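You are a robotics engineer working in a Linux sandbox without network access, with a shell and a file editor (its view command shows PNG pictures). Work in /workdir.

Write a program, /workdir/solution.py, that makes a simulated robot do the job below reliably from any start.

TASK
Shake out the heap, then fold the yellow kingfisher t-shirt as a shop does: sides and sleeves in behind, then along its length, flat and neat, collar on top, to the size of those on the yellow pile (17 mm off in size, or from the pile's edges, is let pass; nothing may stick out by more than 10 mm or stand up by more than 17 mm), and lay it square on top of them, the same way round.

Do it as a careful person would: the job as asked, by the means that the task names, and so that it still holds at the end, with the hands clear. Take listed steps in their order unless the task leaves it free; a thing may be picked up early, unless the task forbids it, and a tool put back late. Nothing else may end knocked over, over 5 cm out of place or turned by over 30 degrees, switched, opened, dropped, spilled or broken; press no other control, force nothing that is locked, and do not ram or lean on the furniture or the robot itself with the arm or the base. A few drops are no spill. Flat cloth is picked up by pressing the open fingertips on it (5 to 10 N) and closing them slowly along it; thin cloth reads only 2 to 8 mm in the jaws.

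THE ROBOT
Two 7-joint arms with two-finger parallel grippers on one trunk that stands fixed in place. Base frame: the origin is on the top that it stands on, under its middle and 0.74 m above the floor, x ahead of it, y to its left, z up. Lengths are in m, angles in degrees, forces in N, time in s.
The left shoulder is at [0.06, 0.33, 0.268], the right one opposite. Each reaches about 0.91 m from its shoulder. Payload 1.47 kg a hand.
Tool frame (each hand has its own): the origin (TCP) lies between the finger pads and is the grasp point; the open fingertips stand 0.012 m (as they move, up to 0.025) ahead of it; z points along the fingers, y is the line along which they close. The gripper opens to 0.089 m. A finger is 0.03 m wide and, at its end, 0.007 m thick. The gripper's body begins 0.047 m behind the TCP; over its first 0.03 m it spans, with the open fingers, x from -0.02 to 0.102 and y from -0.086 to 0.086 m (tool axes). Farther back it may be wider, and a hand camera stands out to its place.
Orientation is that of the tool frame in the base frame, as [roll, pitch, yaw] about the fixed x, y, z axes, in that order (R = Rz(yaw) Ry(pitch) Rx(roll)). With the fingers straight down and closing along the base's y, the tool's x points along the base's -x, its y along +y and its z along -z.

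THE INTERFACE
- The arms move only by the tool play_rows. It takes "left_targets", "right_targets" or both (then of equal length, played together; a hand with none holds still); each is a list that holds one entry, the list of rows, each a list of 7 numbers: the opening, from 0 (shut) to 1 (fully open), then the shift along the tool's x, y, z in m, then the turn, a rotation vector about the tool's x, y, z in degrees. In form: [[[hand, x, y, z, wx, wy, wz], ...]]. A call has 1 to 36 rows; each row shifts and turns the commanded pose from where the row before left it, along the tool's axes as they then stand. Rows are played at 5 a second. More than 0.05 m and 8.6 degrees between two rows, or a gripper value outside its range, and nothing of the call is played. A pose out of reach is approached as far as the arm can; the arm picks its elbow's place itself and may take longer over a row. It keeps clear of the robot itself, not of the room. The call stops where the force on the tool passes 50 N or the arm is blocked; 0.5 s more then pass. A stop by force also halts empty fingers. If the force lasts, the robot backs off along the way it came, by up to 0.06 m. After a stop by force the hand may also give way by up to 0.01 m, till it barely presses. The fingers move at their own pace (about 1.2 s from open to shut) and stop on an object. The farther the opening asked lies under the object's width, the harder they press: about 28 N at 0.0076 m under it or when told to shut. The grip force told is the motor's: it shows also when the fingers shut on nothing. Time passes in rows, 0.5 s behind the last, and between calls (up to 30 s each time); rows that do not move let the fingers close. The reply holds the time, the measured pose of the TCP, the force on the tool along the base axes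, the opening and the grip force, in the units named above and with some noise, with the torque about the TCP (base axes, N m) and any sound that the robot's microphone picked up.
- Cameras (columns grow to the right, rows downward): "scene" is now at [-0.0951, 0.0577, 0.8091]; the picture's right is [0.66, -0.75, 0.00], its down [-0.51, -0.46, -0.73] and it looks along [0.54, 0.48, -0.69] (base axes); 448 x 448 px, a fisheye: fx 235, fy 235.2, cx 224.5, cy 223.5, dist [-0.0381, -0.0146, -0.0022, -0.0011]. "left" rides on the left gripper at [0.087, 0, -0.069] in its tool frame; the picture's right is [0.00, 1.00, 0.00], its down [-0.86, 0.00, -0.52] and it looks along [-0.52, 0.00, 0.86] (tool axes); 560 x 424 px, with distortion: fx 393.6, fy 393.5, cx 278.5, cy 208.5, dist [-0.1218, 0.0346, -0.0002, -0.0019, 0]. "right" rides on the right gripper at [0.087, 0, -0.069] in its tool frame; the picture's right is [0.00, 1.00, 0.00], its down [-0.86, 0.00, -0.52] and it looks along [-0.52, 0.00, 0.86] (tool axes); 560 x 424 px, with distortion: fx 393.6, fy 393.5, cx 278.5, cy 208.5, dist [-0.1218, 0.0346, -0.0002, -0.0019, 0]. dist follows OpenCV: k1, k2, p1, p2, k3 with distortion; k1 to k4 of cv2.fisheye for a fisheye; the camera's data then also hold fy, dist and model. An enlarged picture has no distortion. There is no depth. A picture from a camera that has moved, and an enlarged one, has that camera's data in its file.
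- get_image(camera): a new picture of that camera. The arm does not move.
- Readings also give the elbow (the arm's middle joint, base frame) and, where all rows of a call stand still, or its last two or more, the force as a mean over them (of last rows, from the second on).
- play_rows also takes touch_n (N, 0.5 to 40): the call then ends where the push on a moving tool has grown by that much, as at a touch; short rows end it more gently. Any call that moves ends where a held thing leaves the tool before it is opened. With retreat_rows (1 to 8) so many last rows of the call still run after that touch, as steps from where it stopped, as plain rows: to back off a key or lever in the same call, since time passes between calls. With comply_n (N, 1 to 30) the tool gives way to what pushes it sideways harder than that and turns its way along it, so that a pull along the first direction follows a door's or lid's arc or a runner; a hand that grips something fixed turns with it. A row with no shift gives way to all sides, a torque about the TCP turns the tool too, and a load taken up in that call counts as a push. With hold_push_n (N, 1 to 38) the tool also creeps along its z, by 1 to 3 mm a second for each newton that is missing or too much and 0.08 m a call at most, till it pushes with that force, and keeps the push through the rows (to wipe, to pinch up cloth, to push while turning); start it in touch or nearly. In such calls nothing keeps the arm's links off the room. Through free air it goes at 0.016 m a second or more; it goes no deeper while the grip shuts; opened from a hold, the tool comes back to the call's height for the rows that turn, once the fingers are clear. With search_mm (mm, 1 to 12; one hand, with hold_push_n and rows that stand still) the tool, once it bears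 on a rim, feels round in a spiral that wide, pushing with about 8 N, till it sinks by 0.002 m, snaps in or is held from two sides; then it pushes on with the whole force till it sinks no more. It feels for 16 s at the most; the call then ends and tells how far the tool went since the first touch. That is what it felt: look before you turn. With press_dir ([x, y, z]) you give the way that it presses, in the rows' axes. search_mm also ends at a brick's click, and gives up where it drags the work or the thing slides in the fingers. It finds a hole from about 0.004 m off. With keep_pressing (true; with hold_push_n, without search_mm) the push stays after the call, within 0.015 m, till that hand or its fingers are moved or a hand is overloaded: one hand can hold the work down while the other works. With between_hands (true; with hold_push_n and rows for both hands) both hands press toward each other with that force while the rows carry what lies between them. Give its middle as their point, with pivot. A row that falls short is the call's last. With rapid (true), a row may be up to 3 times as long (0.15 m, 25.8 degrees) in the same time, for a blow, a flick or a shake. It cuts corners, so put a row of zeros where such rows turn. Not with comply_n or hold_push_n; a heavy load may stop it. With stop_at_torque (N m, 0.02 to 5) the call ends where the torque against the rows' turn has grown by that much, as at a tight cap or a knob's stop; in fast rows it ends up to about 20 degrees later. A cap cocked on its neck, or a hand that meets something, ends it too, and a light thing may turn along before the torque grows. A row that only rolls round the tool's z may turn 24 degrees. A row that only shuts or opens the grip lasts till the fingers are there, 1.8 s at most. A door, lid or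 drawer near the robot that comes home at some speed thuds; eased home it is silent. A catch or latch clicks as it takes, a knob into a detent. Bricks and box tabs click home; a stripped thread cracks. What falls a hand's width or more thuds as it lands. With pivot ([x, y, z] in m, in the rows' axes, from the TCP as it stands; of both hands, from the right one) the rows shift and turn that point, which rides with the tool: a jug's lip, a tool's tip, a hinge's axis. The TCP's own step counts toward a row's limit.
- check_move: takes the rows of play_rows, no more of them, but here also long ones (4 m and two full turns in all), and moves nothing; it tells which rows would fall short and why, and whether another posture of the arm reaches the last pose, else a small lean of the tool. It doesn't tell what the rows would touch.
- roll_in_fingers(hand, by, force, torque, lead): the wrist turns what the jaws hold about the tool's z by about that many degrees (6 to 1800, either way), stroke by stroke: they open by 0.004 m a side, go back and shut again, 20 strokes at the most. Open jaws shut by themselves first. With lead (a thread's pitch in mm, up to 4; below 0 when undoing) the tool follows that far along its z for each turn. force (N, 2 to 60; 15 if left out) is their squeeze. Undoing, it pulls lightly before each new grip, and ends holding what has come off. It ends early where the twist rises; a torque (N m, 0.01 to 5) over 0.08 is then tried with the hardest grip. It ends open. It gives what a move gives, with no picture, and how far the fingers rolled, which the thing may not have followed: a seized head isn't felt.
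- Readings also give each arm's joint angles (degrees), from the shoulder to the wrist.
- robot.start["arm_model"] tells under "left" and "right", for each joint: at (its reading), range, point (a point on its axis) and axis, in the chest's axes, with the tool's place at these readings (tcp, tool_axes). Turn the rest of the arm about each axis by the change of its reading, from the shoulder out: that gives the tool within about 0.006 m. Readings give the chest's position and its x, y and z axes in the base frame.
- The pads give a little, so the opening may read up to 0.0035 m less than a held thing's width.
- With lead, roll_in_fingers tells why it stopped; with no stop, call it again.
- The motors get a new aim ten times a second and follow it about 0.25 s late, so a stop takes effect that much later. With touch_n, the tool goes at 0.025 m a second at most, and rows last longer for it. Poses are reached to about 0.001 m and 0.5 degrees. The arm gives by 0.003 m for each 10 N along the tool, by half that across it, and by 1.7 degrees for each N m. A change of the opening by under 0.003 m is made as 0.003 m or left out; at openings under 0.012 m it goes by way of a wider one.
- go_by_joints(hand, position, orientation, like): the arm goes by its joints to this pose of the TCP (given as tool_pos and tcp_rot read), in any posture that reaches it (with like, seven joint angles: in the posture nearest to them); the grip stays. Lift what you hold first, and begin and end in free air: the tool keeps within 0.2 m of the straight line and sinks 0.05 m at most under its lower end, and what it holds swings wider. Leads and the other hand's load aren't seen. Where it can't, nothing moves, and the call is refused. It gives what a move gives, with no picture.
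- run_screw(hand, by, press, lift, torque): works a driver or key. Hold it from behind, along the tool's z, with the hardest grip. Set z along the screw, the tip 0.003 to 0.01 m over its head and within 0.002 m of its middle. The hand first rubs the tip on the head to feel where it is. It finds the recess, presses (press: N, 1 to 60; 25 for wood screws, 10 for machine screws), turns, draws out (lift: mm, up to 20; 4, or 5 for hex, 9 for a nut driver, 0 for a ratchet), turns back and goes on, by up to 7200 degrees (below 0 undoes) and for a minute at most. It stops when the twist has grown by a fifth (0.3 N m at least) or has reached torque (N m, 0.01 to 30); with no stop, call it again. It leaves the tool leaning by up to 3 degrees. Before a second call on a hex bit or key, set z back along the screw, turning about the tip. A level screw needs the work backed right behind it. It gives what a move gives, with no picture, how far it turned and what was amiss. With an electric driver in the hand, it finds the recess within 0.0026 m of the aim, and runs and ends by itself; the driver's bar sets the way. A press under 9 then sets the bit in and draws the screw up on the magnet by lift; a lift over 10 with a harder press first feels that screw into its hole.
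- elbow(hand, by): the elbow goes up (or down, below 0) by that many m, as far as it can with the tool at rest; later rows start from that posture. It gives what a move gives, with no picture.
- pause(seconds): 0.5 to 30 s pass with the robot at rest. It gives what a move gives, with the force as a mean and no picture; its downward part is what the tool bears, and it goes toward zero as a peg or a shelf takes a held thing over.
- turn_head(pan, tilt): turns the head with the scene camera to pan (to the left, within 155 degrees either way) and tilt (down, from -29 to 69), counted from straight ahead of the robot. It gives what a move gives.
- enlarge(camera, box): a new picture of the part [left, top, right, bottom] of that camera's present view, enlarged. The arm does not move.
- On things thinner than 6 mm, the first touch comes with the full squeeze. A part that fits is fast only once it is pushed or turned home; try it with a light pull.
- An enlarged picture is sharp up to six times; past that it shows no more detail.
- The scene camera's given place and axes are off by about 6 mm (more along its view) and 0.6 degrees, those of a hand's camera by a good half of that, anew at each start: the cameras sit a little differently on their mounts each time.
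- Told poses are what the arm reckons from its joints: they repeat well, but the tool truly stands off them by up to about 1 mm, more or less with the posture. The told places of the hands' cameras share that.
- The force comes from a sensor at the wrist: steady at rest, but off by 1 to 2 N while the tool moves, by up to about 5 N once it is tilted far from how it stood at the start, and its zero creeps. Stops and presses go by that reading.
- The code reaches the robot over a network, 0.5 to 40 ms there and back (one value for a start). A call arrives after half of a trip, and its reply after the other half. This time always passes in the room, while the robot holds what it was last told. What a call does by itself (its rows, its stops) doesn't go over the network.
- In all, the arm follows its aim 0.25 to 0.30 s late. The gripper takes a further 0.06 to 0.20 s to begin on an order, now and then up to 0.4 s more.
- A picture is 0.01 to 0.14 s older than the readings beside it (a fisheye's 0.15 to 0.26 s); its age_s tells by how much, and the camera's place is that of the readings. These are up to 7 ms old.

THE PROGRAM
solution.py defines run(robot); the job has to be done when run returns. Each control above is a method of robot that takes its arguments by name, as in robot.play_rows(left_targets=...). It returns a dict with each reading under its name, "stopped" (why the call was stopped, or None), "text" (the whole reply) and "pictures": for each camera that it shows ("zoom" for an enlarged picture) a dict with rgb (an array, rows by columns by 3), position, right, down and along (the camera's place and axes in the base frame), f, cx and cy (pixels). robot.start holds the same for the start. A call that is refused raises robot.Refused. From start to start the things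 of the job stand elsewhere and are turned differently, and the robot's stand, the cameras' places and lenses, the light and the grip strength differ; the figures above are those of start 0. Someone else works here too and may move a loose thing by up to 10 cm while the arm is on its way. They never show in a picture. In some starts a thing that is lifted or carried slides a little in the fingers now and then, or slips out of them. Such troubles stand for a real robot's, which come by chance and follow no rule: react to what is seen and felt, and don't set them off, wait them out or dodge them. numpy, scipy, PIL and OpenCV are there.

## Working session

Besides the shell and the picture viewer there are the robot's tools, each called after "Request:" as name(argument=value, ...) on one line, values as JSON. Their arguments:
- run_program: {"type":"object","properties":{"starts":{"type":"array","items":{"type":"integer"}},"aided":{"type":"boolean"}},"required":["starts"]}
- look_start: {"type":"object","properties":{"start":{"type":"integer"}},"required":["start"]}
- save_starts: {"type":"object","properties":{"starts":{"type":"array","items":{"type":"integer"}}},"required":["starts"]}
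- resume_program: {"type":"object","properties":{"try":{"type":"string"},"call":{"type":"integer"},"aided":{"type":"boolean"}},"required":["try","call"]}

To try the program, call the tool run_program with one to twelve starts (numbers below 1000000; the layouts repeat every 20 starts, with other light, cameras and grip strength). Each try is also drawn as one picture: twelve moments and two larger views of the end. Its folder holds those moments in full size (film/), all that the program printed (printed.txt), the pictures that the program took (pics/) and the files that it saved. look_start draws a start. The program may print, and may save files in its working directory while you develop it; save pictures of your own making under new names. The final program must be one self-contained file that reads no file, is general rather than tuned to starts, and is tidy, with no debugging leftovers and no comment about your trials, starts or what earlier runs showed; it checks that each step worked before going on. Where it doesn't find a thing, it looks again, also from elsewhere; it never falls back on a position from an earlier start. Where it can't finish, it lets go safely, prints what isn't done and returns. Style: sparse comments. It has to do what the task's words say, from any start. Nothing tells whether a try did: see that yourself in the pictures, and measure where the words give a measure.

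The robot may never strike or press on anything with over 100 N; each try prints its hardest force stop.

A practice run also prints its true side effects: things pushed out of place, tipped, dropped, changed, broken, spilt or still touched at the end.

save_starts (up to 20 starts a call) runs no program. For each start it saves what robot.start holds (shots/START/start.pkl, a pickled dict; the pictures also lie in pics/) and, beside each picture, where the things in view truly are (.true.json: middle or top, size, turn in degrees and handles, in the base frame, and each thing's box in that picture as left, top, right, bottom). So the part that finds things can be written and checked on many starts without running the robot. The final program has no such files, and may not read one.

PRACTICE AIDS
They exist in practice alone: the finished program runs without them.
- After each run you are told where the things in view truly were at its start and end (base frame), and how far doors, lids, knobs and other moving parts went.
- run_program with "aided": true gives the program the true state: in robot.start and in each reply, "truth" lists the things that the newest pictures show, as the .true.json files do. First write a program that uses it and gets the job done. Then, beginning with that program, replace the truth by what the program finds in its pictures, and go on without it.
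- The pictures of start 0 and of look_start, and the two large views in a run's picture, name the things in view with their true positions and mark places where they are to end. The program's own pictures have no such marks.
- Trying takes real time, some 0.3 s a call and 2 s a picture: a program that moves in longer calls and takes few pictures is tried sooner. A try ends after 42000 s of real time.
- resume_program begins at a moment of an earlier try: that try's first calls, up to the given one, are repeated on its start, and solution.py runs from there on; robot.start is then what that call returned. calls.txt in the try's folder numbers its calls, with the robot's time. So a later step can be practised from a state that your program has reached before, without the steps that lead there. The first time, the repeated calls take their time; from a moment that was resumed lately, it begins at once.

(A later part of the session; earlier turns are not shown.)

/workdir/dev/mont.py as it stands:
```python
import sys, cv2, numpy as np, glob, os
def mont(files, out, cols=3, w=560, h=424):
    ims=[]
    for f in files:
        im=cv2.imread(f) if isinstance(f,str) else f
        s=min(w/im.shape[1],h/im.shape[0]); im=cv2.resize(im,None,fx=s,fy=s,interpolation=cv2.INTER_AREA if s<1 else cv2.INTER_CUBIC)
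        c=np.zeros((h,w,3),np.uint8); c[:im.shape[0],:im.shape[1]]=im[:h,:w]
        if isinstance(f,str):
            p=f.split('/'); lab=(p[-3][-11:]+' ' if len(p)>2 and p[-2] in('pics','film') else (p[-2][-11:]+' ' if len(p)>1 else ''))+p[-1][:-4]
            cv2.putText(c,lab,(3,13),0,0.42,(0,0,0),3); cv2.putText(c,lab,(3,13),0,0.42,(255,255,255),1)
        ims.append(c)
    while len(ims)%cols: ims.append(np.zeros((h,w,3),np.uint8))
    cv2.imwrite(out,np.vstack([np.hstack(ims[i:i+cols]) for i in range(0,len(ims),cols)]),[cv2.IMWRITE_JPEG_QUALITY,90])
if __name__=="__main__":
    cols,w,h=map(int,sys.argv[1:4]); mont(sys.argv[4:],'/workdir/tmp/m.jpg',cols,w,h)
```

```bash
cd /workdir && cat dev/see.py dev/arm.py; cat tmp/t12.py; cat dev/fake.py dev/mk.sh; cat runs/024_start3/calls.txt | tail -70 | cut -c1-160
```

```text
CELL = 0.001
CORNER = np.array([0.0, -0.5])
CELLS = (700, 1200)
GRID = np.stack(np.indices(CELLS), -1) * CELL + CORNER


def plan_view(cam, image, z=0.0):
    """The image as it would look from straight above if all lay at height z, and where it is known."""
    coarse = np.stack(np.indices((CELLS[0] // 10 + 1, CELLS[1] // 10 + 1)), -1) * 10 * CELL + CORNER
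    uv = cam.project(np.dstack([coarse, np.full(coarse.shape[:2], z)])).astype(np.float32)
    at = (np.indices(CELLS) / 10).astype(np.float32)
    uv = np.dstack([ndimage.map_coordinates(uv[..., k], at, order=1) for k in (0, 1)])
    flat, known = (cv2.remap(a.astype(np.float32), uv, None, cv2.INTER_LINEAR) for a in (image, cam.clear))
    return flat, known > 0.99


def table_texture(cam):
    rgb, known = plan_view(cam, cam.rgb)
    soft = cv2.GaussianBlur(rgb, (0, 0), 2) + 4
    tint = soft / soft.sum(2, keepdims=True)
    near = known & (GRID[..., 0] < 0.5)
    yellow = yellowness(soft)
    plain = near & (yellow < np.median(yellow[near]))
    bare = known & (np.linalg.norm(tint - np.median(tint[plain], 0), axis=2) < 0.06)
    grey = np.log(rgb.mean(2) + 8)
    detail = cv2.GaussianBlur(grey, (0, 0), 1.5) - cv2.GaussianBlur(grey, (0, 0), 7)
    return detail * bare, ndimage.minimum_filter(bare, 65)


def matches(a, b, half=24, reach=24):
    """Places where two cameras show the same patch of the table."""
    (da, good_a), (db, good_b) = a, b
    out = []
    for i in range(60, 540, 25):
        for j in range(60, CELLS[1] - 60, 25):
            if not (good_a[i, j] and good_b[i, j]):
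                continue
            wide = half + reach
            score = cv2.matchTemplate(db[i - wide:i + wide + 1, j - wide:j + wide + 1],
                                      da[i - half:i + half + 1, j - half:j + half + 1], cv2.TM_CCOEFF_NORMED)
            k, m = np.unravel_index(np.argmax(score), score.shape)
            if score[k, m] < 0.6 or not (0 < k < 2 * reach and 0 < m < 2 * reach):
                continue
            fine = [0.5 * (s[0] - s[2]) / (s[0] - 2 * s[1] + s[2] - 1e-9) for s in (score[k - 1:k + 2, m], score[k, m - 1:m + 2])]
            out.append([GRID[i, j], GRID[i, j] + (np.array([k, m]) - reach + fine) * CELL])
    return np.array(out).reshape(-1, 2, 2)


def calibrate(cams):
    """Corrections of the camera mounts that make all views of the table agree."""
    names = ("scene", *HANDS)
    textures = [table_texture(c) for c in cams]
    pairs = []
    for i, j in zip(*np.triu_indices(len(cams), 1)):
        found = matches(textures[i], textures[j]) if cams[j].name != "scene" else []
        if len(found):
            pairs.append([(cams[k], np.c_[found[:, n], np.zeros(len(found))] - cams[k].pos) for n, k in enumerate((i, j))])
    spread = np.outer([1, 0.6, 0.6], [0.006] * 3 + [0.01] * 3)

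    def landing(cam, rays, fixes):
        true = cam.corrected(fixes[names.index(cam.name)])
        d = rays @ cam.R.T @ true.R
        return true.pos[:2] - d[:, :2] * (true.pos[2] / d[:, 2:])

    def misfit(x):
        fixes = x.reshape(3, 6) * spread
        return np.concatenate([x] + [(landing(*a, fixes) - landing(*b, fixes)).ravel() / 0.001 for a, b in pairs])

    x = least_squares(misfit, np.zeros(18), loss="soft_l1").x
    fit = least_squares(misfit, x, loss="cauchy")
    log("calibration", len(fit.fun) // 2, "median mm", np.median(np.abs(fit.fun[18:])).round(2), fit.x.round(1))
    return dict(zip(names, fit.x.reshape(3, 6) * spread))


def yellowness(rgb):
    r, g, b = np.moveaxis(np.asarray(rgb, np.float32), -1, 0)
    return (np.minimum(r, g) - b) / (np.maximum(r, g) + 6)


def yellow(cam):
    """Above 0 where the picture shows the shirts' colour, in light or in shade."""
    r, g, b = np.moveaxis(cv2.GaussianBlur(cam.rgb.astype(np.float32), (0, 0), 0.6), -1, 0)
    depth = g - b - 0.6 * np.abs(r - g)
    purity = depth / (g + 6)
    sure = (purity > 0.42) & (depth > 35)
    depth /= np.percentile(depth[sure], 70) if sure.sum() > 200 else 150
    return np.maximum(depth - 0.5, np.minimum(purity - 0.36, depth - 0.35))


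def print_share(cam, outline3):
    """How much of what lies within these points shows the bird's blue."""
    inside = np.zeros(cam.rgb.shape[:2], np.uint8)
    cv2.fillConvexPoly(inside, cv2.convexHull(cam.project(outline3).round().astype(np.int32)), 1)
    r, g, b = cv2.GaussianBlur(cam.rgb.astype(np.float32), (0, 0), 1)[inside > 0].T
    return np.mean((b > 1.3 * r) & (b > g) & (b > 60))


def blobs(mask, least=0.004):
    """Outlines of the mask's parts in m, the largest first."""
    mask = cv2.morphologyEx(mask.astype(np.uint8), cv2.MORPH_OPEN, np.ones((3, 3), np.uint8))
    found = cv2.findContours(mask, cv2.RETR_EXTERNAL, cv2.CHAIN_APPROX_NONE)[0]
    found = sorted((c for c in found if cv2.contourArea(c) * CELL**2 > least), key=cv2.contourArea, reverse=True)
    return [c[:, 0, ::-1] * CELL + CORNER for c in found]


def filled(outline, grow=0.0):
    mask = np.zeros(CELLS, np.uint8)
    pts = np.round((outline - CORNER) / CELL).astype(np.int32)[:, ::-1].copy()
    cv2.fillPoly(mask, [pts], 1)
    if grow:
        cv2.polylines(mask, [pts], True, int(grow > 0), int(2 * abs(grow) / CELL))
    return mask > 0


def hull(points):
    corners = cv2.convexHull(points.astype(np.float32))[:, 0]
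    return np.vstack([np.linspace(a, b, int(np.linalg.norm(b - a) / CELL) + 1, endpoint=False)
                      for a, b in zip(corners, np.roll(corners, -1, 0))])


def raised(points, z):
    return np.c_[points, np.full(len(points), z)]


def cloth_mask(cam, z):
    score, known = plan_view(cam, yellow(cam), z)
    return (score > 0) & known


def on_board(cam, outline, z):
    rgb, known = plan_view(cam, cam.rgb, z)
    ring = rgb[filled(outline, 0.015) & ~filled(outline, 0.005) & known]
    return len(ring) > 0 and np.mean(ring[:, 0] > 1.05 * ring[:, 1]) > 0.4


def height_of(top, other, outline, z):
    """Height at which two cameras agree best on what the first shows inside the outline."""
    px = top.project(raised(GRID[filled(outline, -0.015)][::7], z))
    tints = [cv2.GaussianBlur(yellowness(c.rgb), (0, 0), 1) for c in (top, other)]

    def sample(k, at):
        return ndimage.map_coordinates(tints[k], at.T[::-1], order=1, mode="nearest")

    heights = np.arange(0.0, 0.15, 0.001)
    fits = [np.corrcoef(sample(0, px), sample(1, other.project(top.on_plane(px, h))))[0, 1] for h in heights]
    log("height", heights[np.argmax(fits)], max(fits))
    return heights[np.argmax(fits)]


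class Frame:
    """Axes on the table: u along the angle, v to its left."""

    def __init__(self, origin, angle):
        self.origin, self.angle = np.array(origin, float), angle
        self.U, self.V = unit(angle), unit(angle + 90)

    def at(self, u, v):
        return self.origin + u * self.U + v * self.V

    def of(self, xy):
        return (np.asarray(xy) - self.origin) @ np.array([self.U, self.V]).T


def edge_line(uv, side, low, high):
    """Slope and offset of the outline's left (1) or right (-1) edge between two values of u."""
    stations = np.arange(low, high, 0.004)
    rim = [(u, side * (side * uv[np.abs(uv[:, 0] - u) < 0.002, 1]).max(initial=-1)) for u in stations]
    u, v = np.array(rim).T
    keep = np.abs(v) < 1
    if keep.sum() < 4:
        raise Upset("the shirt does not have the expected outline")
    for _ in range(3):
        line = np.polyfit(u[keep], v[keep], 1)
        off = np.abs(np.polyval(line, u) - v)
        keep = off <= max(0.0015, np.percentile(off, 70))
    return line


def folded_shirt(outline):
    """Middle and axis (from the collar to the fold), length and width of a folded shirt seen from above."""
    middle, (a, b), angle = cv2.minAreaRect(outline.astype(np.float32))
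    f = Frame(middle, angle + 90 * (b > a))
    u = f.of(GRID[filled(outline)])[:, 0]
    f = Frame(middle, f.angle + 180 * ((u < u.min() + 0.02).sum() > (u > u.max() - 0.02).sum()))
    left, right = (edge_line(f.of(outline), s, -0.075, 0.085) for s in (1, -1))
    f = Frame(f.at(0, (left[1] + right[1]) / 2), nearest(f.angle + math.degrees(left[0] + right[0]) / 2, 0))
    uv = f.of(outline)
    fold, tips = edge_line(uv[:, ::-1], 1, -0.07, 0.07)[1], uv[:, 0].min()
    return Frame(f.at((fold + tips) / 2, 0), f.angle), fold - tips, left[1] - right[1]


def edge_at(uv, side, u, reach=0.01):
    return np.polyval(edge_line(uv, side, u - reach, u + reach + 1e-6), u)


def corners_of(outline, reach=25, widest=128):
    """Indices of the outline's outward corners."""
    back, ahead = (np.roll(outline, k, 0) - outline for k in (reach, -reach))
    turn = back[:, 0] * ahead[:, 1] - back[:, 1] * ahead[:, 0]
    angle = np.degrees(np.arctan2(np.abs(turn), (back * ahead).sum(1)))
    between = np.round((outline + (back + ahead) / 3 - CORNER) / CELL).astype(int)
    angle[~filled(outline)[tuple(between.T)]] = 180
    angle += 1e-6 * np.arange(len(angle))
    return np.flatnonzero((angle < widest) & (angle == ndimage.minimum_filter1d(angle, 2 * reach, mode="wrap")))


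def find_hem(outline):
    """Frame at the middle of a straight edge as long as the hem, with u into the cloth, and half its length."""
    inside = GRID[filled(outline)][::5]
    best, found = 0.3, None
    for a, b in itertools.permutations(outline[corners_of(outline)], 2):
        half = np.linalg.norm(a - b) / 2
        if not 0.85 < half / HEM_HALF < 1.08:
            continue
        f = Frame((a + b) / 2, heading(a - b) - 90)
        u, v = f.of(inside).T
        band = (u > 0) & (u < 0.07) & (np.abs(v) < half)
        stray = (u < 0.07) & (np.abs(v) < half + 0.08) & ~band
        misfit = abs(1 - (band.sum() - stray.sum()) * 5 * CELL**2 / (0.14 * half)) + abs(1 - half / HEM_HALF)
        if misfit < best:
            best, found = misfit, (f, half)
    log("hem misfit", round(best, 2))
    return found


def body_of(outline, upto):
    """Frame at the middle of the near edge, along the sides as far as u = upto; the width and the length."""
    f = Frame((outline[:, 0].min(), outline[:, 1].mean()), 0)
    for _ in range(3):
        left, right = (edge_line(f.of(outline), s, 0.025, upto) for s in (1, -1))
        f = Frame(f.at(0, (left[1] + right[1]) / 2), f.angle + math.degrees(math.atan((left[0] + right[0]) / 2)))
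        width = np.polyval(left - right, upto / 2)
        f = Frame(f.at(edge_at(f.of(outline)[:, ::-1], -1, 0, 0.4 * width), 0), f.angle)
    return f, width, f.of(outline)[:, 0].max()


def far_ends(outline):
    """The two places farthest apart, each with the heading into the cloth."""
    points = outline[::3]
    apart = np.linalg.norm(points[:, None] - points, axis=2)
    inside = GRID[filled(outline)]
    ends = points[list(np.unravel_index(np.argmax(apart), apart.shape))]
    return [(p, heading(inside[np.linalg.norm(inside - p, axis=1) < 0.035].mean(0) - p)) for p in ends]


class Arm:
    """Kinematics of one arm, for many postures at once."""

    RADII = np.array([.07, .07, .06, .06, .06, .055, .05, .05, .05, .05, .05, .05, .05, .045, .03, .025])

    def __init__(self, hand, model, chest):
        self.hand = hand
        self.at = np.array(model["at"], float)
        self.range = np.array(model["range"], float)
        self.point = np.array(model["point"], float) + chest
        self.axis = np.array(model["axis"], float)
        self.axis /= np.linalg.norm(self.axis, axis=1, keepdims=True)
        self.tcp = np.array(model["tcp"], float) + chest
        self.tool = np.array(model["tool_axes"], float).T

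    def forward(self, q):
        n = len(q)
        turns = Rot.from_rotvec((np.radians(q - self.at)[..., None] * self.axis).reshape(-1, 3))
        turns = turns.as_matrix().reshape(n, 7, 3, 3)
        r, t = np.tile(np.eye(3), (n, 1, 1)), np.zeros((n, 3))
        points, axes = [], []
        for i in range(7):
            points.append(r @ self.point[i] + t)
            axes.append(r @ self.axis[i])
            r = r @ turns[:, i]
            t = points[-1] - r @ self.point[i]
        return r @ self.tcp + t, r @ self.tool, np.stack(points, 1), np.stack(axes, 1)

    def toward(self, q, pos, rot, steps, free=1.0):
        for _ in range(steps):
            p, r, points, axes = self.forward(q)
            err = np.c_[pos - p, Rot.from_matrix(rot @ r.transpose(0, 2, 1)).as_rotvec()]
            jt = np.concatenate([np.cross(axes, p[:, None] - points), axes], 2) * np.reshape(free, (-1, 1))
            dq = (jt @ np.linalg.solve(jt.transpose(0, 2, 1) @ jt + 1e-5 * np.eye(6), err[..., None]))[..., 0]
            q = q + np.degrees(dq / np.maximum(1, np.abs(dq).max(1, keepdims=True) / 0.3))
        return q, np.linalg.norm(err[:, :3], axis=1) + 0.2 * np.linalg.norm(err[:, 3:], axis=1)

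    def postures(self, pose, yaws, twists):
        s, az = SIDE[self.hand], heading(pose[:2] - SHOULDER[self.hand])
        q = np.array([[-s * az - t, -10, t, 125, 0, 60, s * (y - az - 180)] for y, t in zip(yaws, twists)])
        rot = np.array([frame(y, *pose[4:6]) for y in yaws])
        return self.toward(q, pose[:3], rot, 25, [1, 1, 0, 1, 1, 1, 1])[0]

    def balls(self, q):
        p, r, j, _ = self.forward(q)
        z = r[:, :, 2]
        upper = [j[:, 1] + t * (j[:, 3] - j[:, 1]) for t in (0, .33, .66, 1)]
        fore = [j[:, 3] + t * (j[:, 5] - j[:, 3]) for t in (.25, .5, .75, 1)]
        hand = [p - d * z for d in (.27, .23, .19, .15, .11, .07, .02)]
        return np.stack(upper + fore + hand + [p + r @ [.087, 0, -.069]], 1)

    def follow(self, q, rows, flips):
        """Least room (m) that each posture has left along the rows, and where its links pass."""
        room, track = np.full(len(q), 1.0), []
        spin = np.array([rz(-f) for f in flips])
        for row in rows:
            q, miss = self.toward(q, row[:3], frame(*row[3:6]) @ spin, 3)
            c = self.balls(q)
            joints = np.minimum(q - self.range[:, 0], self.range[:, 1] - q).min(1)
            base = np.linalg.norm(c[:, 8:, :2] - SHOULDER[self.hand], axis=2) - self.RADII[8:] - 0.07
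            room = np.min([
                room, 0.1 - 10 * miss, 0.002 * (joints - 4), 0.003 * (q[:, 3] - 22), 0.003 * (np.abs(q[:, 5]) - 6),
                c[:, 3, 0] - WALL_X, c[:, 3, 2] - 0.3, c[:, -1, 2] - 0.02, base.min(1),
                (np.linalg.norm(c[:, 2:, :2], axis=2) - self.RADII[2:]).min(1) - 0.04], 0)
            track.append(c)
        return room, np.stack(track, 1)
import sys,time,itertools,math; sys.path.insert(0,'/workdir/dev')
import fake, numpy as np
m=fake.sol(); b=m.Folder(fake.R); from_=m
def cp(h,tip,axis,gamma,roll,slope):
    s=m.SIDE[h]
    r=m.rz(axis)@m.about([0,1,0],-roll)@m.frame(180+s*(gamma-90),*-m.unit(s*gamma)*(90-slope))
    lean=m.lean_of(r)
    return m.tip_pose(tip[:2],tip[2],m.nearest(m.yaw_of(r,lean),180+axis+s*(gamma-90-roll*gamma/90)),lean)
def path(h,pile,g,sl,en,v=0.064,hang=0.19,top=0.054,L=0.226):
    f=m.Frame((0.325,-0.012),-1); s=m.SIDE[h]; high=top+hang+0.035
    out=[cp(h,(*f.at(hang,s*v),z),f.angle,g,0,80) for z in (0.12,0)]
    out+=[cp(h,(*f.at(hang-back,s*v),z),f.angle,g,roll,80+t*(sl-80)) for back,z,roll,t in ((0,0.03,10,0.25),(0.02,0.09,30,0.55),(0.06,0.16,60,0.85),(0.09,high,85,1))]
    out.append(cp(h,(*pile.at(L/2,s*v),high),pile.angle,g,95,sl))
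    for t in np.arange(5)/4:
        back,up=np.abs(m.unit(90-90*t))**1.2
        out.append(cp(h,(*pile.at(L/2-hang*back,s*v),top+0.012+(hang-0.012)*up),pile.angle,g,100+78*t,sl+(en-sl)*t))
    return out
piles=[m.Frame((0.368,0.393),-4),m.Frame((0.341,0.427),6),m.Frame((0.34,0.417),14),m.Frame((0.334,0.39),-9),m.Frame((0.365,0.43),-9),m.Frame((0.365,0.43),12)]
if __name__=='__main__':
  for h,sls in (('left',(0,20)),('right',(20,35,50))):
    for g,sl,en in itertools.product((10,20,30,40),sls,(-35,-50,-65,-80)):
        r=[b.plan({h:path(h,p,g,sl,en)})[1] for p in piles]
        if min(r)>-0.03: print(h,g,sl,en,np.round(r,3))
import pickle, importlib.util, sys
def sol():
    sp=importlib.util.spec_from_file_location('sol','/workdir/solution.py'); m=importlib.util.module_from_spec(sp); sp.loader.exec_module(m); m.log=print; return m
class R:
    start=pickle.load(open('/workdir/shots/1/start.pkl','rb'))

import numpy as np
def diag(m, b, h, goals, twist=0, flip=0, every=2):
    A=b.arms[h]; g=np.array(goals,float)
    rows=[g[0]]+b.route({h:g},0.04,10,start={h:g[0]})[h]
    q=A.postures(g[0],[g[0][3]+flip],[twist])
    for i,row in enumerate(rows):
        q,miss=A.toward(q,row[:3],(m.frame(*row[3:6])@m.rz(-flip))[None],3)
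        c=A.balls(q)
        if i%every==0:
            print(i,row[:6].round(2),q[0].round(),'miss %.3f elb %.2f,%.2f base %.3f pole %.3f cam %.3f'%(miss[0],c[0,3,0],c[0,3,2],(np.linalg.norm(c[0,8:,:2]-m.SHOULDER[h],axis=1)-A.RADII[8:]-0.07).min(),(np.linalg.norm(c[0,2:,:2],axis=1)-A.RADII[2:]).min()-0.04,c[0,-1,2]))

import json, cv2, glob
def load(m, path, fix=None, op=0.0887):
    path=path[:-4]; d=json.load(open(path+'.json')); d['rgb']=cv2.imread(path+'.png')[:,:,::-1].copy(); n=path.split('_')[-1]; n={'zoom':'scene'}.get(n,n)
    c=m.Cam(d,n,op)
    return c.corrected(fix[n]) if fix else c
def top(a):
    a=np.asarray(a)
    return np.ascontiguousarray(a[::-1,::-1])
#!/bin/sh
cd /workdir; cat dev/base.py dev/arm.py dev/stage.py dev/see.py dev/job.py dev/dbg.py "$@" > solution.py; python3 -m py_compile solution.py
97 151.1 s play_rows
98 154.2 s play_rows
99 156.1 s play_rows
100 158.7 s play_rows
101 166.4 s play_rows
102 168.9 s play_rows
103 170.0 s play_rows
104 173.6 s go_by_joints
105 176.5 s go_by_joints
106 176.5 s get_image
107 176.6 s enlarge
108 178.9 s go_by_joints
109 182.7 s go_by_joints
110 184.0 s play_rows
111 184.0 s enlarge
112 185.4 s play_rows
113 185.4 s get_image
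114 185.4 s get_image
115 188.0 s play_rows
116 191.7 s play_rows
117 193.6 s play_rows
118 195.9 s play_rows
119 203.8 s play_rows
120 206.3 s play_rows
121 207.4 s play_rows
122 210.8 s go_by_joints
123 213.7 s go_by_joints
124 213.7 s get_image
125 213.7 s enlarge
126 217.7 s go_by_joints
127 221.6 s go_by_joints
128 223.0 s play_rows
129 223.0 s enlarge
130 224.4 s play_rows
131 224.4 s get_image
132 224.5 s get_image
133 227.5 s play_rows
134 232.3 s play_rows
135 234.3 s play_rows
136 235.8 s play_rows
137 239.3 s go_by_joints
138 244.9 s go_by_joints
139 244.9 s get_image
140 246.9 s go_by_joints
141 246.9 s get_image
142 250.4 s go_by_joints
143 250.4 s get_image
144 250.5 s enlarge
145 255.0 s go_by_joints
146 256.7 s go_by_joints
147 257.8 s play_rows
148 257.8 s enlarge
149 259.2 s play_rows
150 259.2 s get_image
151 259.2 s get_image
152 261.8 s play_rows
153 261.8 s get_image
154 261.8 s get_image
155 264.8 s play_rows
156 264.8 s enlarge
157 269.1 s play_rows
158 272.4 s play_rows
159 274.9 s play_rows
160 277.6 s play_rows
161 280.7 s go_by_joints
162 284.1 s go_by_joints
163 284.1 s get_image
164 290.4 s go_by_joints
165 290.4 s get_image
166 295.3 s go_by_joints
```

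```bash
cd /workdir && grep -v "^    [lr] " runs/024_start3/log.txt | cut -c1-420; ls runs/024_start3 runs/024_start3/pics | head -200 | tr '\n' ' '
```

```text
stage room 0.082 {'right': ([41.0, -10.0, 0.0, 103.0, -15.0, 100.0, 130.0], (0.0))}
stage room 0.100 {'right': ([8.0, -22.0, 0.0, 117.0, 20.0, 82.0, -84.0], (0.0))}
stage room 0.055 {'left': ([55.0, -2.0, 0.0, 94.0, -12.0, 104.0, 143.0], (0.0))}
stage room 0.083 {'left': ([21.0, -31.0, 0.0, 125.0, 19.0, 79.0, -72.0], (0.0))}
calibration 1220 median mm 0.15 [ 0.7 -0.1 -2.2 -0.2  0.7 -0.3  0.5  1.  -0.   0.2  0.2  0.2  0.6  0.1
  0.2  0.2 -0.5  0.3]
stage room 0.088 {'left': ([-38.0, -21.0, 0.0, 113.0, 16.0, 100.0, -127.0], (0.0))}
stage room 0.072 {'left': ([-22.0, -33.0, 0.0, 124.0, 19.0, 97.0, -111.0], (0.0))}
height 0.047 0.989180317362382
pile [0.3396 0.4167] 14.1 [0.2209 0.1806 0.047 ]
[{'name': 'folded yellow t-shirt', 'centre': [0.33, 0.405, 0.022], 'size': [0.189, 0.229, 0.021], 'yaw': 102.0, 'tilt': 0, 'foot_top_z': [0.01, 0.034]}]
STATE before spread clock 33.3 {'fix': {'scene': [0.004008, -0.000345, -0.013114, -0.001511, 0.006847, -0.002906], 'left': [0.001653, 0.003663, -0.000131, 0.001092, 0.001222, 0.001287], 'right': [0.002087, 0.000523, 0.00069, 0.001238, -0.003252, 0.001858]}, 'pile': [[0.33957, 0.41667], 14.057, 0.22092748208688673, 0.1805768116129127, 0.047], 'shoulders': None}
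## survey t=35.9 real=31 
    T [[0.285, 0.014, 0.001], [0.276, 0.086, 0.001], [0.379, 0.142, 0.001], [0.204, 0.038, 0.001]] neck [0.303, 0.177, 0.005] open 0.21 top 0.111
hem misfit 0.3
hem misfit 0.3
stage room 0.082 {'left': ([73.0, -57.0, -25.0, 136.0, -10.0, 81.0, -34.0], (0.0))}
stage room 0.045 {'left': ([29.0, -10.0, 0.0, 142.0, -0.0, 48.0, -58.0], (0.0)), 'right': ([66.0, -9.0, 0.0, 140.0, 0.0, 48.0, 128.0], (0.0))}
## pressed t=49.5 real=47 
    T [[0.285, 0.014, 0.001], [0.277, 0.086, 0.001], [0.378, 0.143, 0.001], [0.205, 0.039, 0.001]] neck [0.303, 0.177, 0.005] open 0.2 top 0.111
## shut t=52.1 real=73 
    T [[0.285, 0.014, 0.001], [0.277, 0.086, 0.001], [0.378, 0.143, 0.0], [0.205, 0.041, 0.0]] neck [0.303, 0.177, 0.005] open 0.2 top 0.111
## stretched t=61.3 real=136 
    T [[0.432, -0.185, 0.183], [0.441, 0.107, 0.183], [0.42, 0.201, 0.468], [0.422, -0.275, 0.466]] neck [0.418, -0.042, 0.38] open 0.18 top 0.485
## survey t=74.0 real=193 
    T [[0.339, -0.187, 0.002], [0.335, 0.112, 0.002], [0.536, 0.187, 0.002], [0.538, -0.262, 0.012]] neck [0.457, -0.034, 0.014] open 0.54 top 0.042
hem misfit 0.22
flat? [ 0.3268 -0.0436] 0.8 0.324 [0.2473 0.2382]
hem misfit 0.22
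stage room 0.025 {'left': ([15.0, -16.0, 25.0, 145.0, 9.0, 49.0, -55.0], (-180.0)), 'right': ([28.0, -24.0, 0.0, 154.0, 0.0, 50.0, -63.0], (180.0))}
## pressed t=80.5 real=202 
    T [[0.34, -0.185, 0.002], [0.336, 0.113, 0.003], [0.536, 0.187, 0.002], [0.538, -0.262, 0.012]] neck [0.457, -0.034, 0.014] open 0.54 top 0.042
## shut t=83.1 real=223 
    T [[0.359, -0.181, 0.006], [0.353, 0.111, 0.006], [0.536, 0.187, 0.002], [0.538, -0.262, 0.012]] neck [0.457, -0.034, 0.014] open 0.53 top 0.042
print share 0.011702127659574468
## hem laid t=91.0 real=277 
    T [[0.124, -0.157, 0.013], [0.124, 0.149, 0.014], [0.418, 0.163, 0.002], [0.395, -0.177, 0.006]] neck [0.53, -0.019, 0.002] open 0.92 top 0.033
## survey t=98.3 real=294 
    T [[0.11, -0.165, 0.002], [0.113, 0.149, 0.011], [0.418, 0.163, 0.002], [0.395, -0.177, 0.006]] neck [0.53, -0.019, 0.002] open 0.93 top 0.033
hem misfit 0.13
flat? [ 0.1051 -0.0059] -2.1 0.3225 [0.4453 0.442 ]
STATE before sleeves clock 98.3 {'fix': {'scene': [0.004008, -0.000345, -0.013114, -0.001511, 0.006847, -0.002906], 'left': [0.001653, 0.003663, -0.000131, 0.001092, 0.001222, 0.001287], 'right': [0.002087, 0.000523, 0.00069, 0.001238, -0.003252, 0.001858]}, 'pile': [[0.33957, 0.41667], 14.057, 0.22092748208688673, 0.1805768116129127, 0.047], 'shoulders': None}
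sleeves {'left': (0.206286816773363), 'right': (0.2065602301189746)}
stage room 0.033 {'left': ([24.0, 8.0, 0.0, 120.0, -0.0, 51.0, 140.0], (0.0)), 'right': ([20.0, 2.0, 0.0, 129.0, 0.0, 50.0, -39.0], (180.0))}
## pressed t=108.9 real=312 
    T [[0.11, -0.165, 0.002], [0.113, 0.149, 0.011], [0.418, 0.163, 0.002], [0.395, -0.177, 0.005]] neck [0.53, -0.019, 0.002] open 0.93 top 0.033
## shut t=111.5 real=333 
    T [[0.11, -0.165, 0.002], [0.113, 0.149, 0.011], [0.418, 0.163, 0.002], [0.397, -0.178, 0.004]] neck [0.531, -0.02, 0.002] open 0.93 top 0.032
## survey t=123.5 real=373 
    T [[0.111, -0.165, 0.002], [0.115, 0.15, 0.011], [0.445, 0.218, 0.003], [0.418, -0.228, 0.011]] neck [0.534, -0.018, 0.002] open 0.97 top 0.031
sleeves {'left': (0.2449636345424097), 'right': (0.225517255033462)}
stage room 0.049 {'left': ([25.0, 2.0, 0.0, 129.0, -0.0, 49.0, 48.0], (0.0)), 'right': ([21.0, -2.0, 0.0, 134.0, 0.0, 48.0, 48.0], (0.0))}
## patted t=135.2 real=404 
    T [[0.111, -0.165, 0.002], [0.115, 0.15, 0.011], [0.448, 0.226, 0.004], [0.415, -0.231, 0.011]] neck [0.534, -0.018, 0.002] open 0.98 top 0.018
STATE before right clock 135.2 {'fix': {'scene': [0.004008, -0.000345, -0.013114, -0.001511, 0.006847, -0.002906], 'left': [0.001653, 0.003663, -0.000131, 0.001092, 0.001222, 0.001287], 'right': [0.002087, 0.000523, 0.00069, 0.001238, -0.003252, 0.001858]}, 'pile': [[0.33957, 0.41667], 14.057, 0.22092748208688673, 0.1805768116129127, 0.047], 'shoulders': None}
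## survey t=139.3 real=408 
    T [[0.111, -0.165, 0.002], [0.115, 0.15, 0.011], [0.448, 0.226, 0.004], [0.415, -0.231, 0.011]] neck [0.534, -0.018, 0.002] open 0.98 top 0.018
side -1 [ 0.106  -0.0053] -2.0 0.3215 0.4454 line [ 0.1327 -0.0976] [ 0.4723 -0.1137]
   cuff [ 0.3264 -0.2282] hem [ 0.0258 -0.1444]
stage room 0.018 {'left': ([0.0, 23.0, 75.0, 121.0, -27.0, 56.0, 88.0], (0.0)), 'right': ([15.0, -14.0, 0.0, 145.0, 0.0, 49.0, 47.0], (0.0))}
## pressed t=148.5 real=419 
    T [[0.111, -0.165, 0.002], [0.115, 0.15, 0.011], [0.448, 0.226, 0.004], [0.417, -0.23, 0.007]] neck [0.534, -0.018, 0.002] open 0.98 top 0.017
## shut t=151.1 real=446 
    T [[0.115, -0.153, 0.008], [0.114, 0.148, 0.012], [0.448, 0.226, 0.004], [0.422, -0.221, 0.006]] neck [0.534, -0.018, 0.002] open 0.97 top 0.018
## folded t=154.2 real=492 
    T [[0.121, -0.038, 0.021], [0.114, 0.148, 0.012], [0.448, 0.226, 0.004], [0.429, -0.023, 0.017]] neck [0.534, -0.018, 0.002] open 0.77 top 0.04
## patted t=170.0 real=563 
    T [[0.123, -0.034, 0.011], [0.114, 0.148, 0.012], [0.448, 0.226, 0.004], [0.426, 0.001, 0.007]] neck [0.536, -0.015, 0.002] open 0.78 top 0.023
STATE before left clock 170.0 {'fix': {'scene': [0.004008, -0.000345, -0.013114, -0.001511, 0.006847, -0.002906], 'left': [0.001653, 0.003663, -0.000131, 0.001092, 0.001222, 0.001287], 'right': [0.002087, 0.000523, 0.00069, 0.001238, -0.003252, 0.001858]}, 'pile': [[0.33957, 0.41667], 14.057, 0.22092748208688673, 0.1805768116129127, 0.047], 'shoulders': None}
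## survey t=176.5 real=568 
    T [[0.123, -0.034, 0.011], [0.114, 0.148, 0.012], [0.448, 0.226, 0.004], [0.426, 0.001, 0.007]] neck [0.536, -0.015, 0.002] open 0.78 top 0.023
side 1 [0.1084 0.0293] -3.4 0.2558 0.4455 line [0.1417 0.0829] [0.4815 0.0719]
   cuff [0.321 0.223] hem [0.0194 0.1095]
stage room 0.014 {'left': ([16.0, -10.0, 0.0, 142.0, -0.0, 48.0, 42.0], (0.0)), 'right': ([0.0, 23.0, 75.0, 121.0, -27.0, 56.0, 94.0], (0.0))}
## pressed t=185.4 real=578 
    T [[0.123, -0.034, 0.011], [0.115, 0.145, 0.012], [0.45, 0.226, 0.001], [0.426, 0.001, 0.007]] neck [0.536, -0.015, 0.002] open 0.78 top 0.023
## shut t=188.0 real=598 
    T [[0.122, -0.029, 0.011], [0.116, 0.144, 0.014], [0.458, 0.222, 0.001], [0.425, 0.001, 0.007]] neck [0.536, -0.015, 0.002] open 0.77 top 0.023
## folded t=191.7 real=627 
    T [[0.121, -0.032, 0.011], [0.111, 0.024, 0.026], [0.445, -0.046, 0.014], [0.424, 0.002, 0.007]] neck [0.534, -0.014, 0.002] open 0.56 top 0.036
## patted t=207.4 real=688 
    T [[0.123, -0.032, 0.011], [0.112, 0.019, 0.019], [0.444, -0.056, 0.018], [0.427, 0.0, 0.005]] neck [0.536, -0.016, 0.002] open 0.56 top 0.025
STATE before up clock 207.4 {'fix': {'scene': [0.004008, -0.000345, -0.013114, -0.001511, 0.006847, -0.002906], 'left': [0.001653, 0.003663, -0.000131, 0.001092, 0.001222, 0.001287], 'right': [0.002087, 0.000523, 0.00069, 0.001238, -0.003252, 0.001858]}, 'pile': [[0.33957, 0.41667], 14.057, 0.22092748208688673, 0.1805768116129127, 0.047], 'shoulders': None}
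## survey t=213.7 real=694 
    T [[0.123, -0.032, 0.011], [0.112, 0.019, 0.019], [0.444, -0.056, 0.018], [0.427, 0.0, 0.005]] neck [0.536, -0.016, 0.002] open 0.56 top 0.025
strip [ 0.106  -0.0039] -2.6 0.1918 0.4416 [(0.02, (0.0916), (-0.0922)), (0.1, (0.0946), (-0.0934)), (0.2, (0.0948), (-0.0987)), (0.3, (0.0986), (-0.0977)), (0.35, (0.0994), (-0.0986)), (0.4, (0.098), (-0.0987))]
stage room 0.013 {'left': ([34.0, -28.0, 25.0, 155.0, 15.0, 52.0, 135.0], (0.0)), 'right': ([33.0, -30.0, 25.0, 156.0, 15.0, 52.0, 138.0], (0.0))}
## pressed t=224.4 real=707 
    T [[0.123, -0.031, 0.009], [0.112, 0.021, 0.019], [0.444, -0.056, 0.018], [0.427, 0.0, 0.005]] neck [0.536, -0.016, 0.002] open 0.56 top 0.025
## shut t=227.5 real=738 
    T [[0.125, -0.029, 0.009], [0.115, 0.021, 0.02], [0.443, -0.056, 0.018], [0.426, 0.0, 0.005]] neck [0.536, -0.016, 0.002] open 0.55 top 0.025
## hem folded t=232.3 real=785 
    T [[0.505, -0.049, 0.022], [0.519, 0.007, 0.021], [0.444, -0.056, 0.015], [0.427, -0.001, 0.005]] neck [0.536, -0.016, 0.002] open 0.29 top 0.037
STATE before stack clock 235.8 {'fix': {'scene': [0.004008, -0.000345, -0.013114, -0.001511, 0.006847, -0.002906], 'left': [0.001653, 0.003663, -0.000131, 0.001092, 0.001222, 0.001287], 'right': [0.002087, 0.000523, 0.00069, 0.001238, -0.003252, 0.001858]}, 'pile': [[0.33957, 0.41667], 14.057, 0.22092748208688673, 0.1805768116129127, 0.047], 'shoulders': {'left': [0.529, 0.07300000000000006], 'right': [0.51, -0.119]}
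stage room 0.084 {'left': ([-40.0, -21.0, 0.0, 114.0, 15.0, 100.0, -129.0], (0.0))}
stage room 0.072 {'left': ([-22.0, -33.0, 0.0, 124.0, 19.0, 97.0, -111.0], (0.0))}
height 0.046 0.8512901799974145
pile [0.3398 0.4163] 14.0 [0.2216 0.1809 0.046 ]
## survey t=250.4 real=809 
    T [[0.51, -0.05, 0.007], [0.522, 0.006, 0.004], [0.444, -0.056, 0.015], [0.427, 0.0, 0.005]] neck [0.536, -0.016, 0.002] open 0.29 top 0.036
package [ 0.3212 -0.015 ] -1.8 0.1966 0.2225
corners {'left': array([0.20488933, 0.0945885 ]), 'right': array([ 0.19206707, -0.09792277])} 0.17206706843523298 {'left': (0.07558046574213634), 'right': (-0.0772684631705691)} {'left': (array([0.49558406, 0.05505618]), 223.15907584635795, (0.042597472742926634)), 'right': (array([ 0.49067384, -0.09771386]), 133.15907584635795, (0.04))}
stage room -0.016 {'left': ([30.0, 15.0, 0.0, 112.0, -0.0, 53.0, 163.0], (180.0)), 'right': ([26.0, 10.0, 0.0, 118.0, 0.0, 52.0, -18.0], (0.0))}
## pressed t=259.2 real=822 
    T [[0.51, -0.05, 0.006], [0.522, 0.004, 0.003], [0.444, -0.056, 0.015], [0.427, 0.0, 0.005]] neck [0.536, -0.016, 0.002] open 0.29 top 0.036
## shut t=261.8 real=864 
    T [[0.511, -0.049, 0.007], [0.524, 0.004, 0.003], [0.447, -0.055, 0.014], [0.43, 0.0, 0.005]] neck [0.538, -0.016, 0.002] open 0.28 top 0.036
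## lifted t=264.8 real=904 
    T [[0.433, -0.047, 0.262], [0.435, 0.012, 0.269], [0.419, -0.056, 0.192], [0.427, -0.001, 0.165]] neck [0.46, -0.007, 0.269] open 0.1 top 0.292
## laid t=272.4 real=999 
    T [[0.279, 0.381, 0.071], [0.253, 0.413, 0.077], [0.365, 0.385, 0.062], [0.38, 0.434, 0.08]] neck [0.277, 0.408, 0.067] open 0.25 top 0.1
## released t=277.6 real=1019 
    T [[0.274, 0.379, 0.064], [0.245, 0.41, 0.071], [0.365, 0.385, 0.062], [0.38, 0.434, 0.08]] neck [0.278, 0.409, 0.064] open 0.27 top 0.099
STATE before views clock 277.6 {'fix': {'scene': [0.004008, -0.000345, -0.013114, -0.001511, 0.006847, -0.002906], 'left': [0.001653, 0.003663, -0.000131, 0.001092, 0.001222, 0.001287], 'right': [0.002087, 0.000523, 0.00069, 0.001238, -0.003252, 0.001858]}, 'pile': [[0.33984, 0.41634], 14.009, 0.22163475033926644, 0.18093400352910807, 0.046], 'shoulders': {'left': [0.529, 0.07300000000000006], 'right': [0.51, -0.119]
stage room 0.084 {'left': ([-40.0, -21.0, 0.0, 114.0, 15.0, 100.0, -129.0], (0.0))}
stage room 0.039 {'left': ([80.0, 44.0, -25.0, 109.0, -26.0, 104.0, 152.0], (0.0))}
## end t=290.4 real=1028 
    T [[0.274, 0.379, 0.064], [0.245, 0.41, 0.071], [0.365, 0.385, 0.062], [0.38, 0.434, 0.08]] neck [0.278, 0.409, 0.064] open 0.27 top 0.099
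[{'name': 'yellow kingfisher t-shirt', 'centre': [0.359, 0.419, 0.068], 'corners': [[0.457, 0.342, 0.063], [0.418, 0.536, 0.066], [0.231, 0.471, 0.066], [0.282, 0.316, 0.069]], 'top_z': 0.099, 'own_corners': [[0.274, 0.379, 0.064], [0.245, 0.41, 0.071], [0.365, 0.385, 0.062], [0.38, 0.434, 0.08]], 'lies_open': 0.27, 'neck': [0.278, 0.409, 0.064]}, {'name': 'folded yellow t-shirt', 'centre': [0.33, 0.405, 0.022], 'siz
STATE end clock 295.3 {'fix': {'scene': [0.004008, -0.000345, -0.013114, -0.001511, 0.006847, -0.002906], 'left': [0.001653, 0.003663, -0.000131, 0.001092, 0.001222, 0.001287], 'right': [0.002087, 0.000523, 0.00069, 0.001238, -0.003252, 0.001858]}, 'pile': [[0.33984, 0.41634], 14.009, 0.22163475033926644, 0.18093400352910807, 0.046], 'shoulders': {'left': [0.529, 0.07300000000000006], 'right': [0.51, -0.119]}}
runs/024_start3: calls.txt film film.png log.txt pics printed.txt solution.py  runs/024_start3/pics: 000_left.json 000_left.png 000_right.json 000_right.png 000_scene.json 000_scene.png 005_scene.json 005_scene.png 006_zoom.json 006_zoom.png 007_zoom.json 007_zoom.png 009_right.json 009_right.png 012_right.json 012_right.png 016_left.json 016_left.png 018_left.json 018_left.png 021_left.json 021_left.png 023_left.json 023_left.png 025_scene.json 025_scene.png 026_zoom.json 026_zoom.png 028_left.json 028_left.png 035_zoom.json 035_zoom.png 037_left.json 037_left.png 038_right.json 038_right.png 059_scene.json 059_scene.png 060_zoom.json 060_zoom.png 065_zoom.json 065_zoom.png 067_left.json 067_left.png 068_right.json 068_right.png 072_zoom.json 072_zoom.png 080_scene.json 080_scene.png 081_zoom.json 081_zoom.png 086_zoom.json 086_zoom.png 088_left.json 088_left.png 089_right.json 089_right.png 098_scene.json 098_scene.png 099_zoom.json 099_zoom.png 107_scene.json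 107_scene.png 108_zoom.json 108_zoom.png 113_zoom.json 113_zoom.png 115_right.json 115_right.png 116_left.json 116_left.png 129_scene.json 129_scene.png 130_zoom.json 130_zoom.png 134_zoom.json 134_zoom.png 136_left.json 136_left.png 137_right.json 137_right.png 149_scene.json 149_scene.png 150_zoom.json 150_zoom.png 154_zoom.json 154_zoom.png 156_left.json 156_left.png 157_right.json 157_right.png 166_left.json 166_left.png 168_left.json 168_left.png 170_scene.json 170_scene.png 171_zoom.json 171_zoom.png 175_zoom.json 175_zoom.png 177_left.json 177_left.png 178_right.json 178_right.png 180_left.json 180_left.png 181_right.json 181_right.png 184_zoom.json 184_zoom.png 192_left.json 192_left.png 194_left.json 194_left.png 
```

```bash
cd /workdir && P=runs/024_start3/pics; python3 dev/mont.py 3 620 470 $P/150_zoom.png $P/171_zoom.png $P/177_left.png $P/180_left.png $P/184_zoom.png $P/178_right.png $P/168_left.png $P/192_left.png $P/194_left.png; grep "^\[{'name': 'yellow king" runs/024_start3/log.txt
```

```text
[{'name': 'yellow kingfisher t-shirt', 'centre': [0.359, 0.419, 0.068], 'corners': [[0.457, 0.342, 0.063], [0.418, 0.536, 0.066], [0.231, 0.471, 0.066], [0.282, 0.316, 0.069]], 'top_z': 0.099, 'own_corners': [[0.274, 0.379, 0.064], [0.245, 0.41, 0.071], [0.365, 0.385, 0.062], [0.38, 0.434, 0.08]], 'lies_open': 0.27, 'neck': [0.278, 0.409, 0.064]}, {'name': 'folded yellow t-shirt', 'centre': [0.33, 0.405, 0.022], 'size': [0.189, 0.229, 0.021], 'yaw': 102.0, 'tilt': 0, 'foot_top_z': [0.01, 0.034]}, {'name': 'folded yellow t-shirt', 'centre': [0.34, 0.417, 0.043], 'size': [0.189, 0.229, 0.021], 'yaw': 104.0, 'tilt': 0, 'foot_top_z': [0.033, 0.054]}, {'name': 'shirt ware board', 'centre': [0.336, 0.411, 0.006], 'size': [0.27, 0.32, 0.012], 'yaw': 103.0, 'tilt': 0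, 'foot_top_z': [0.0, 0.012]}]
```

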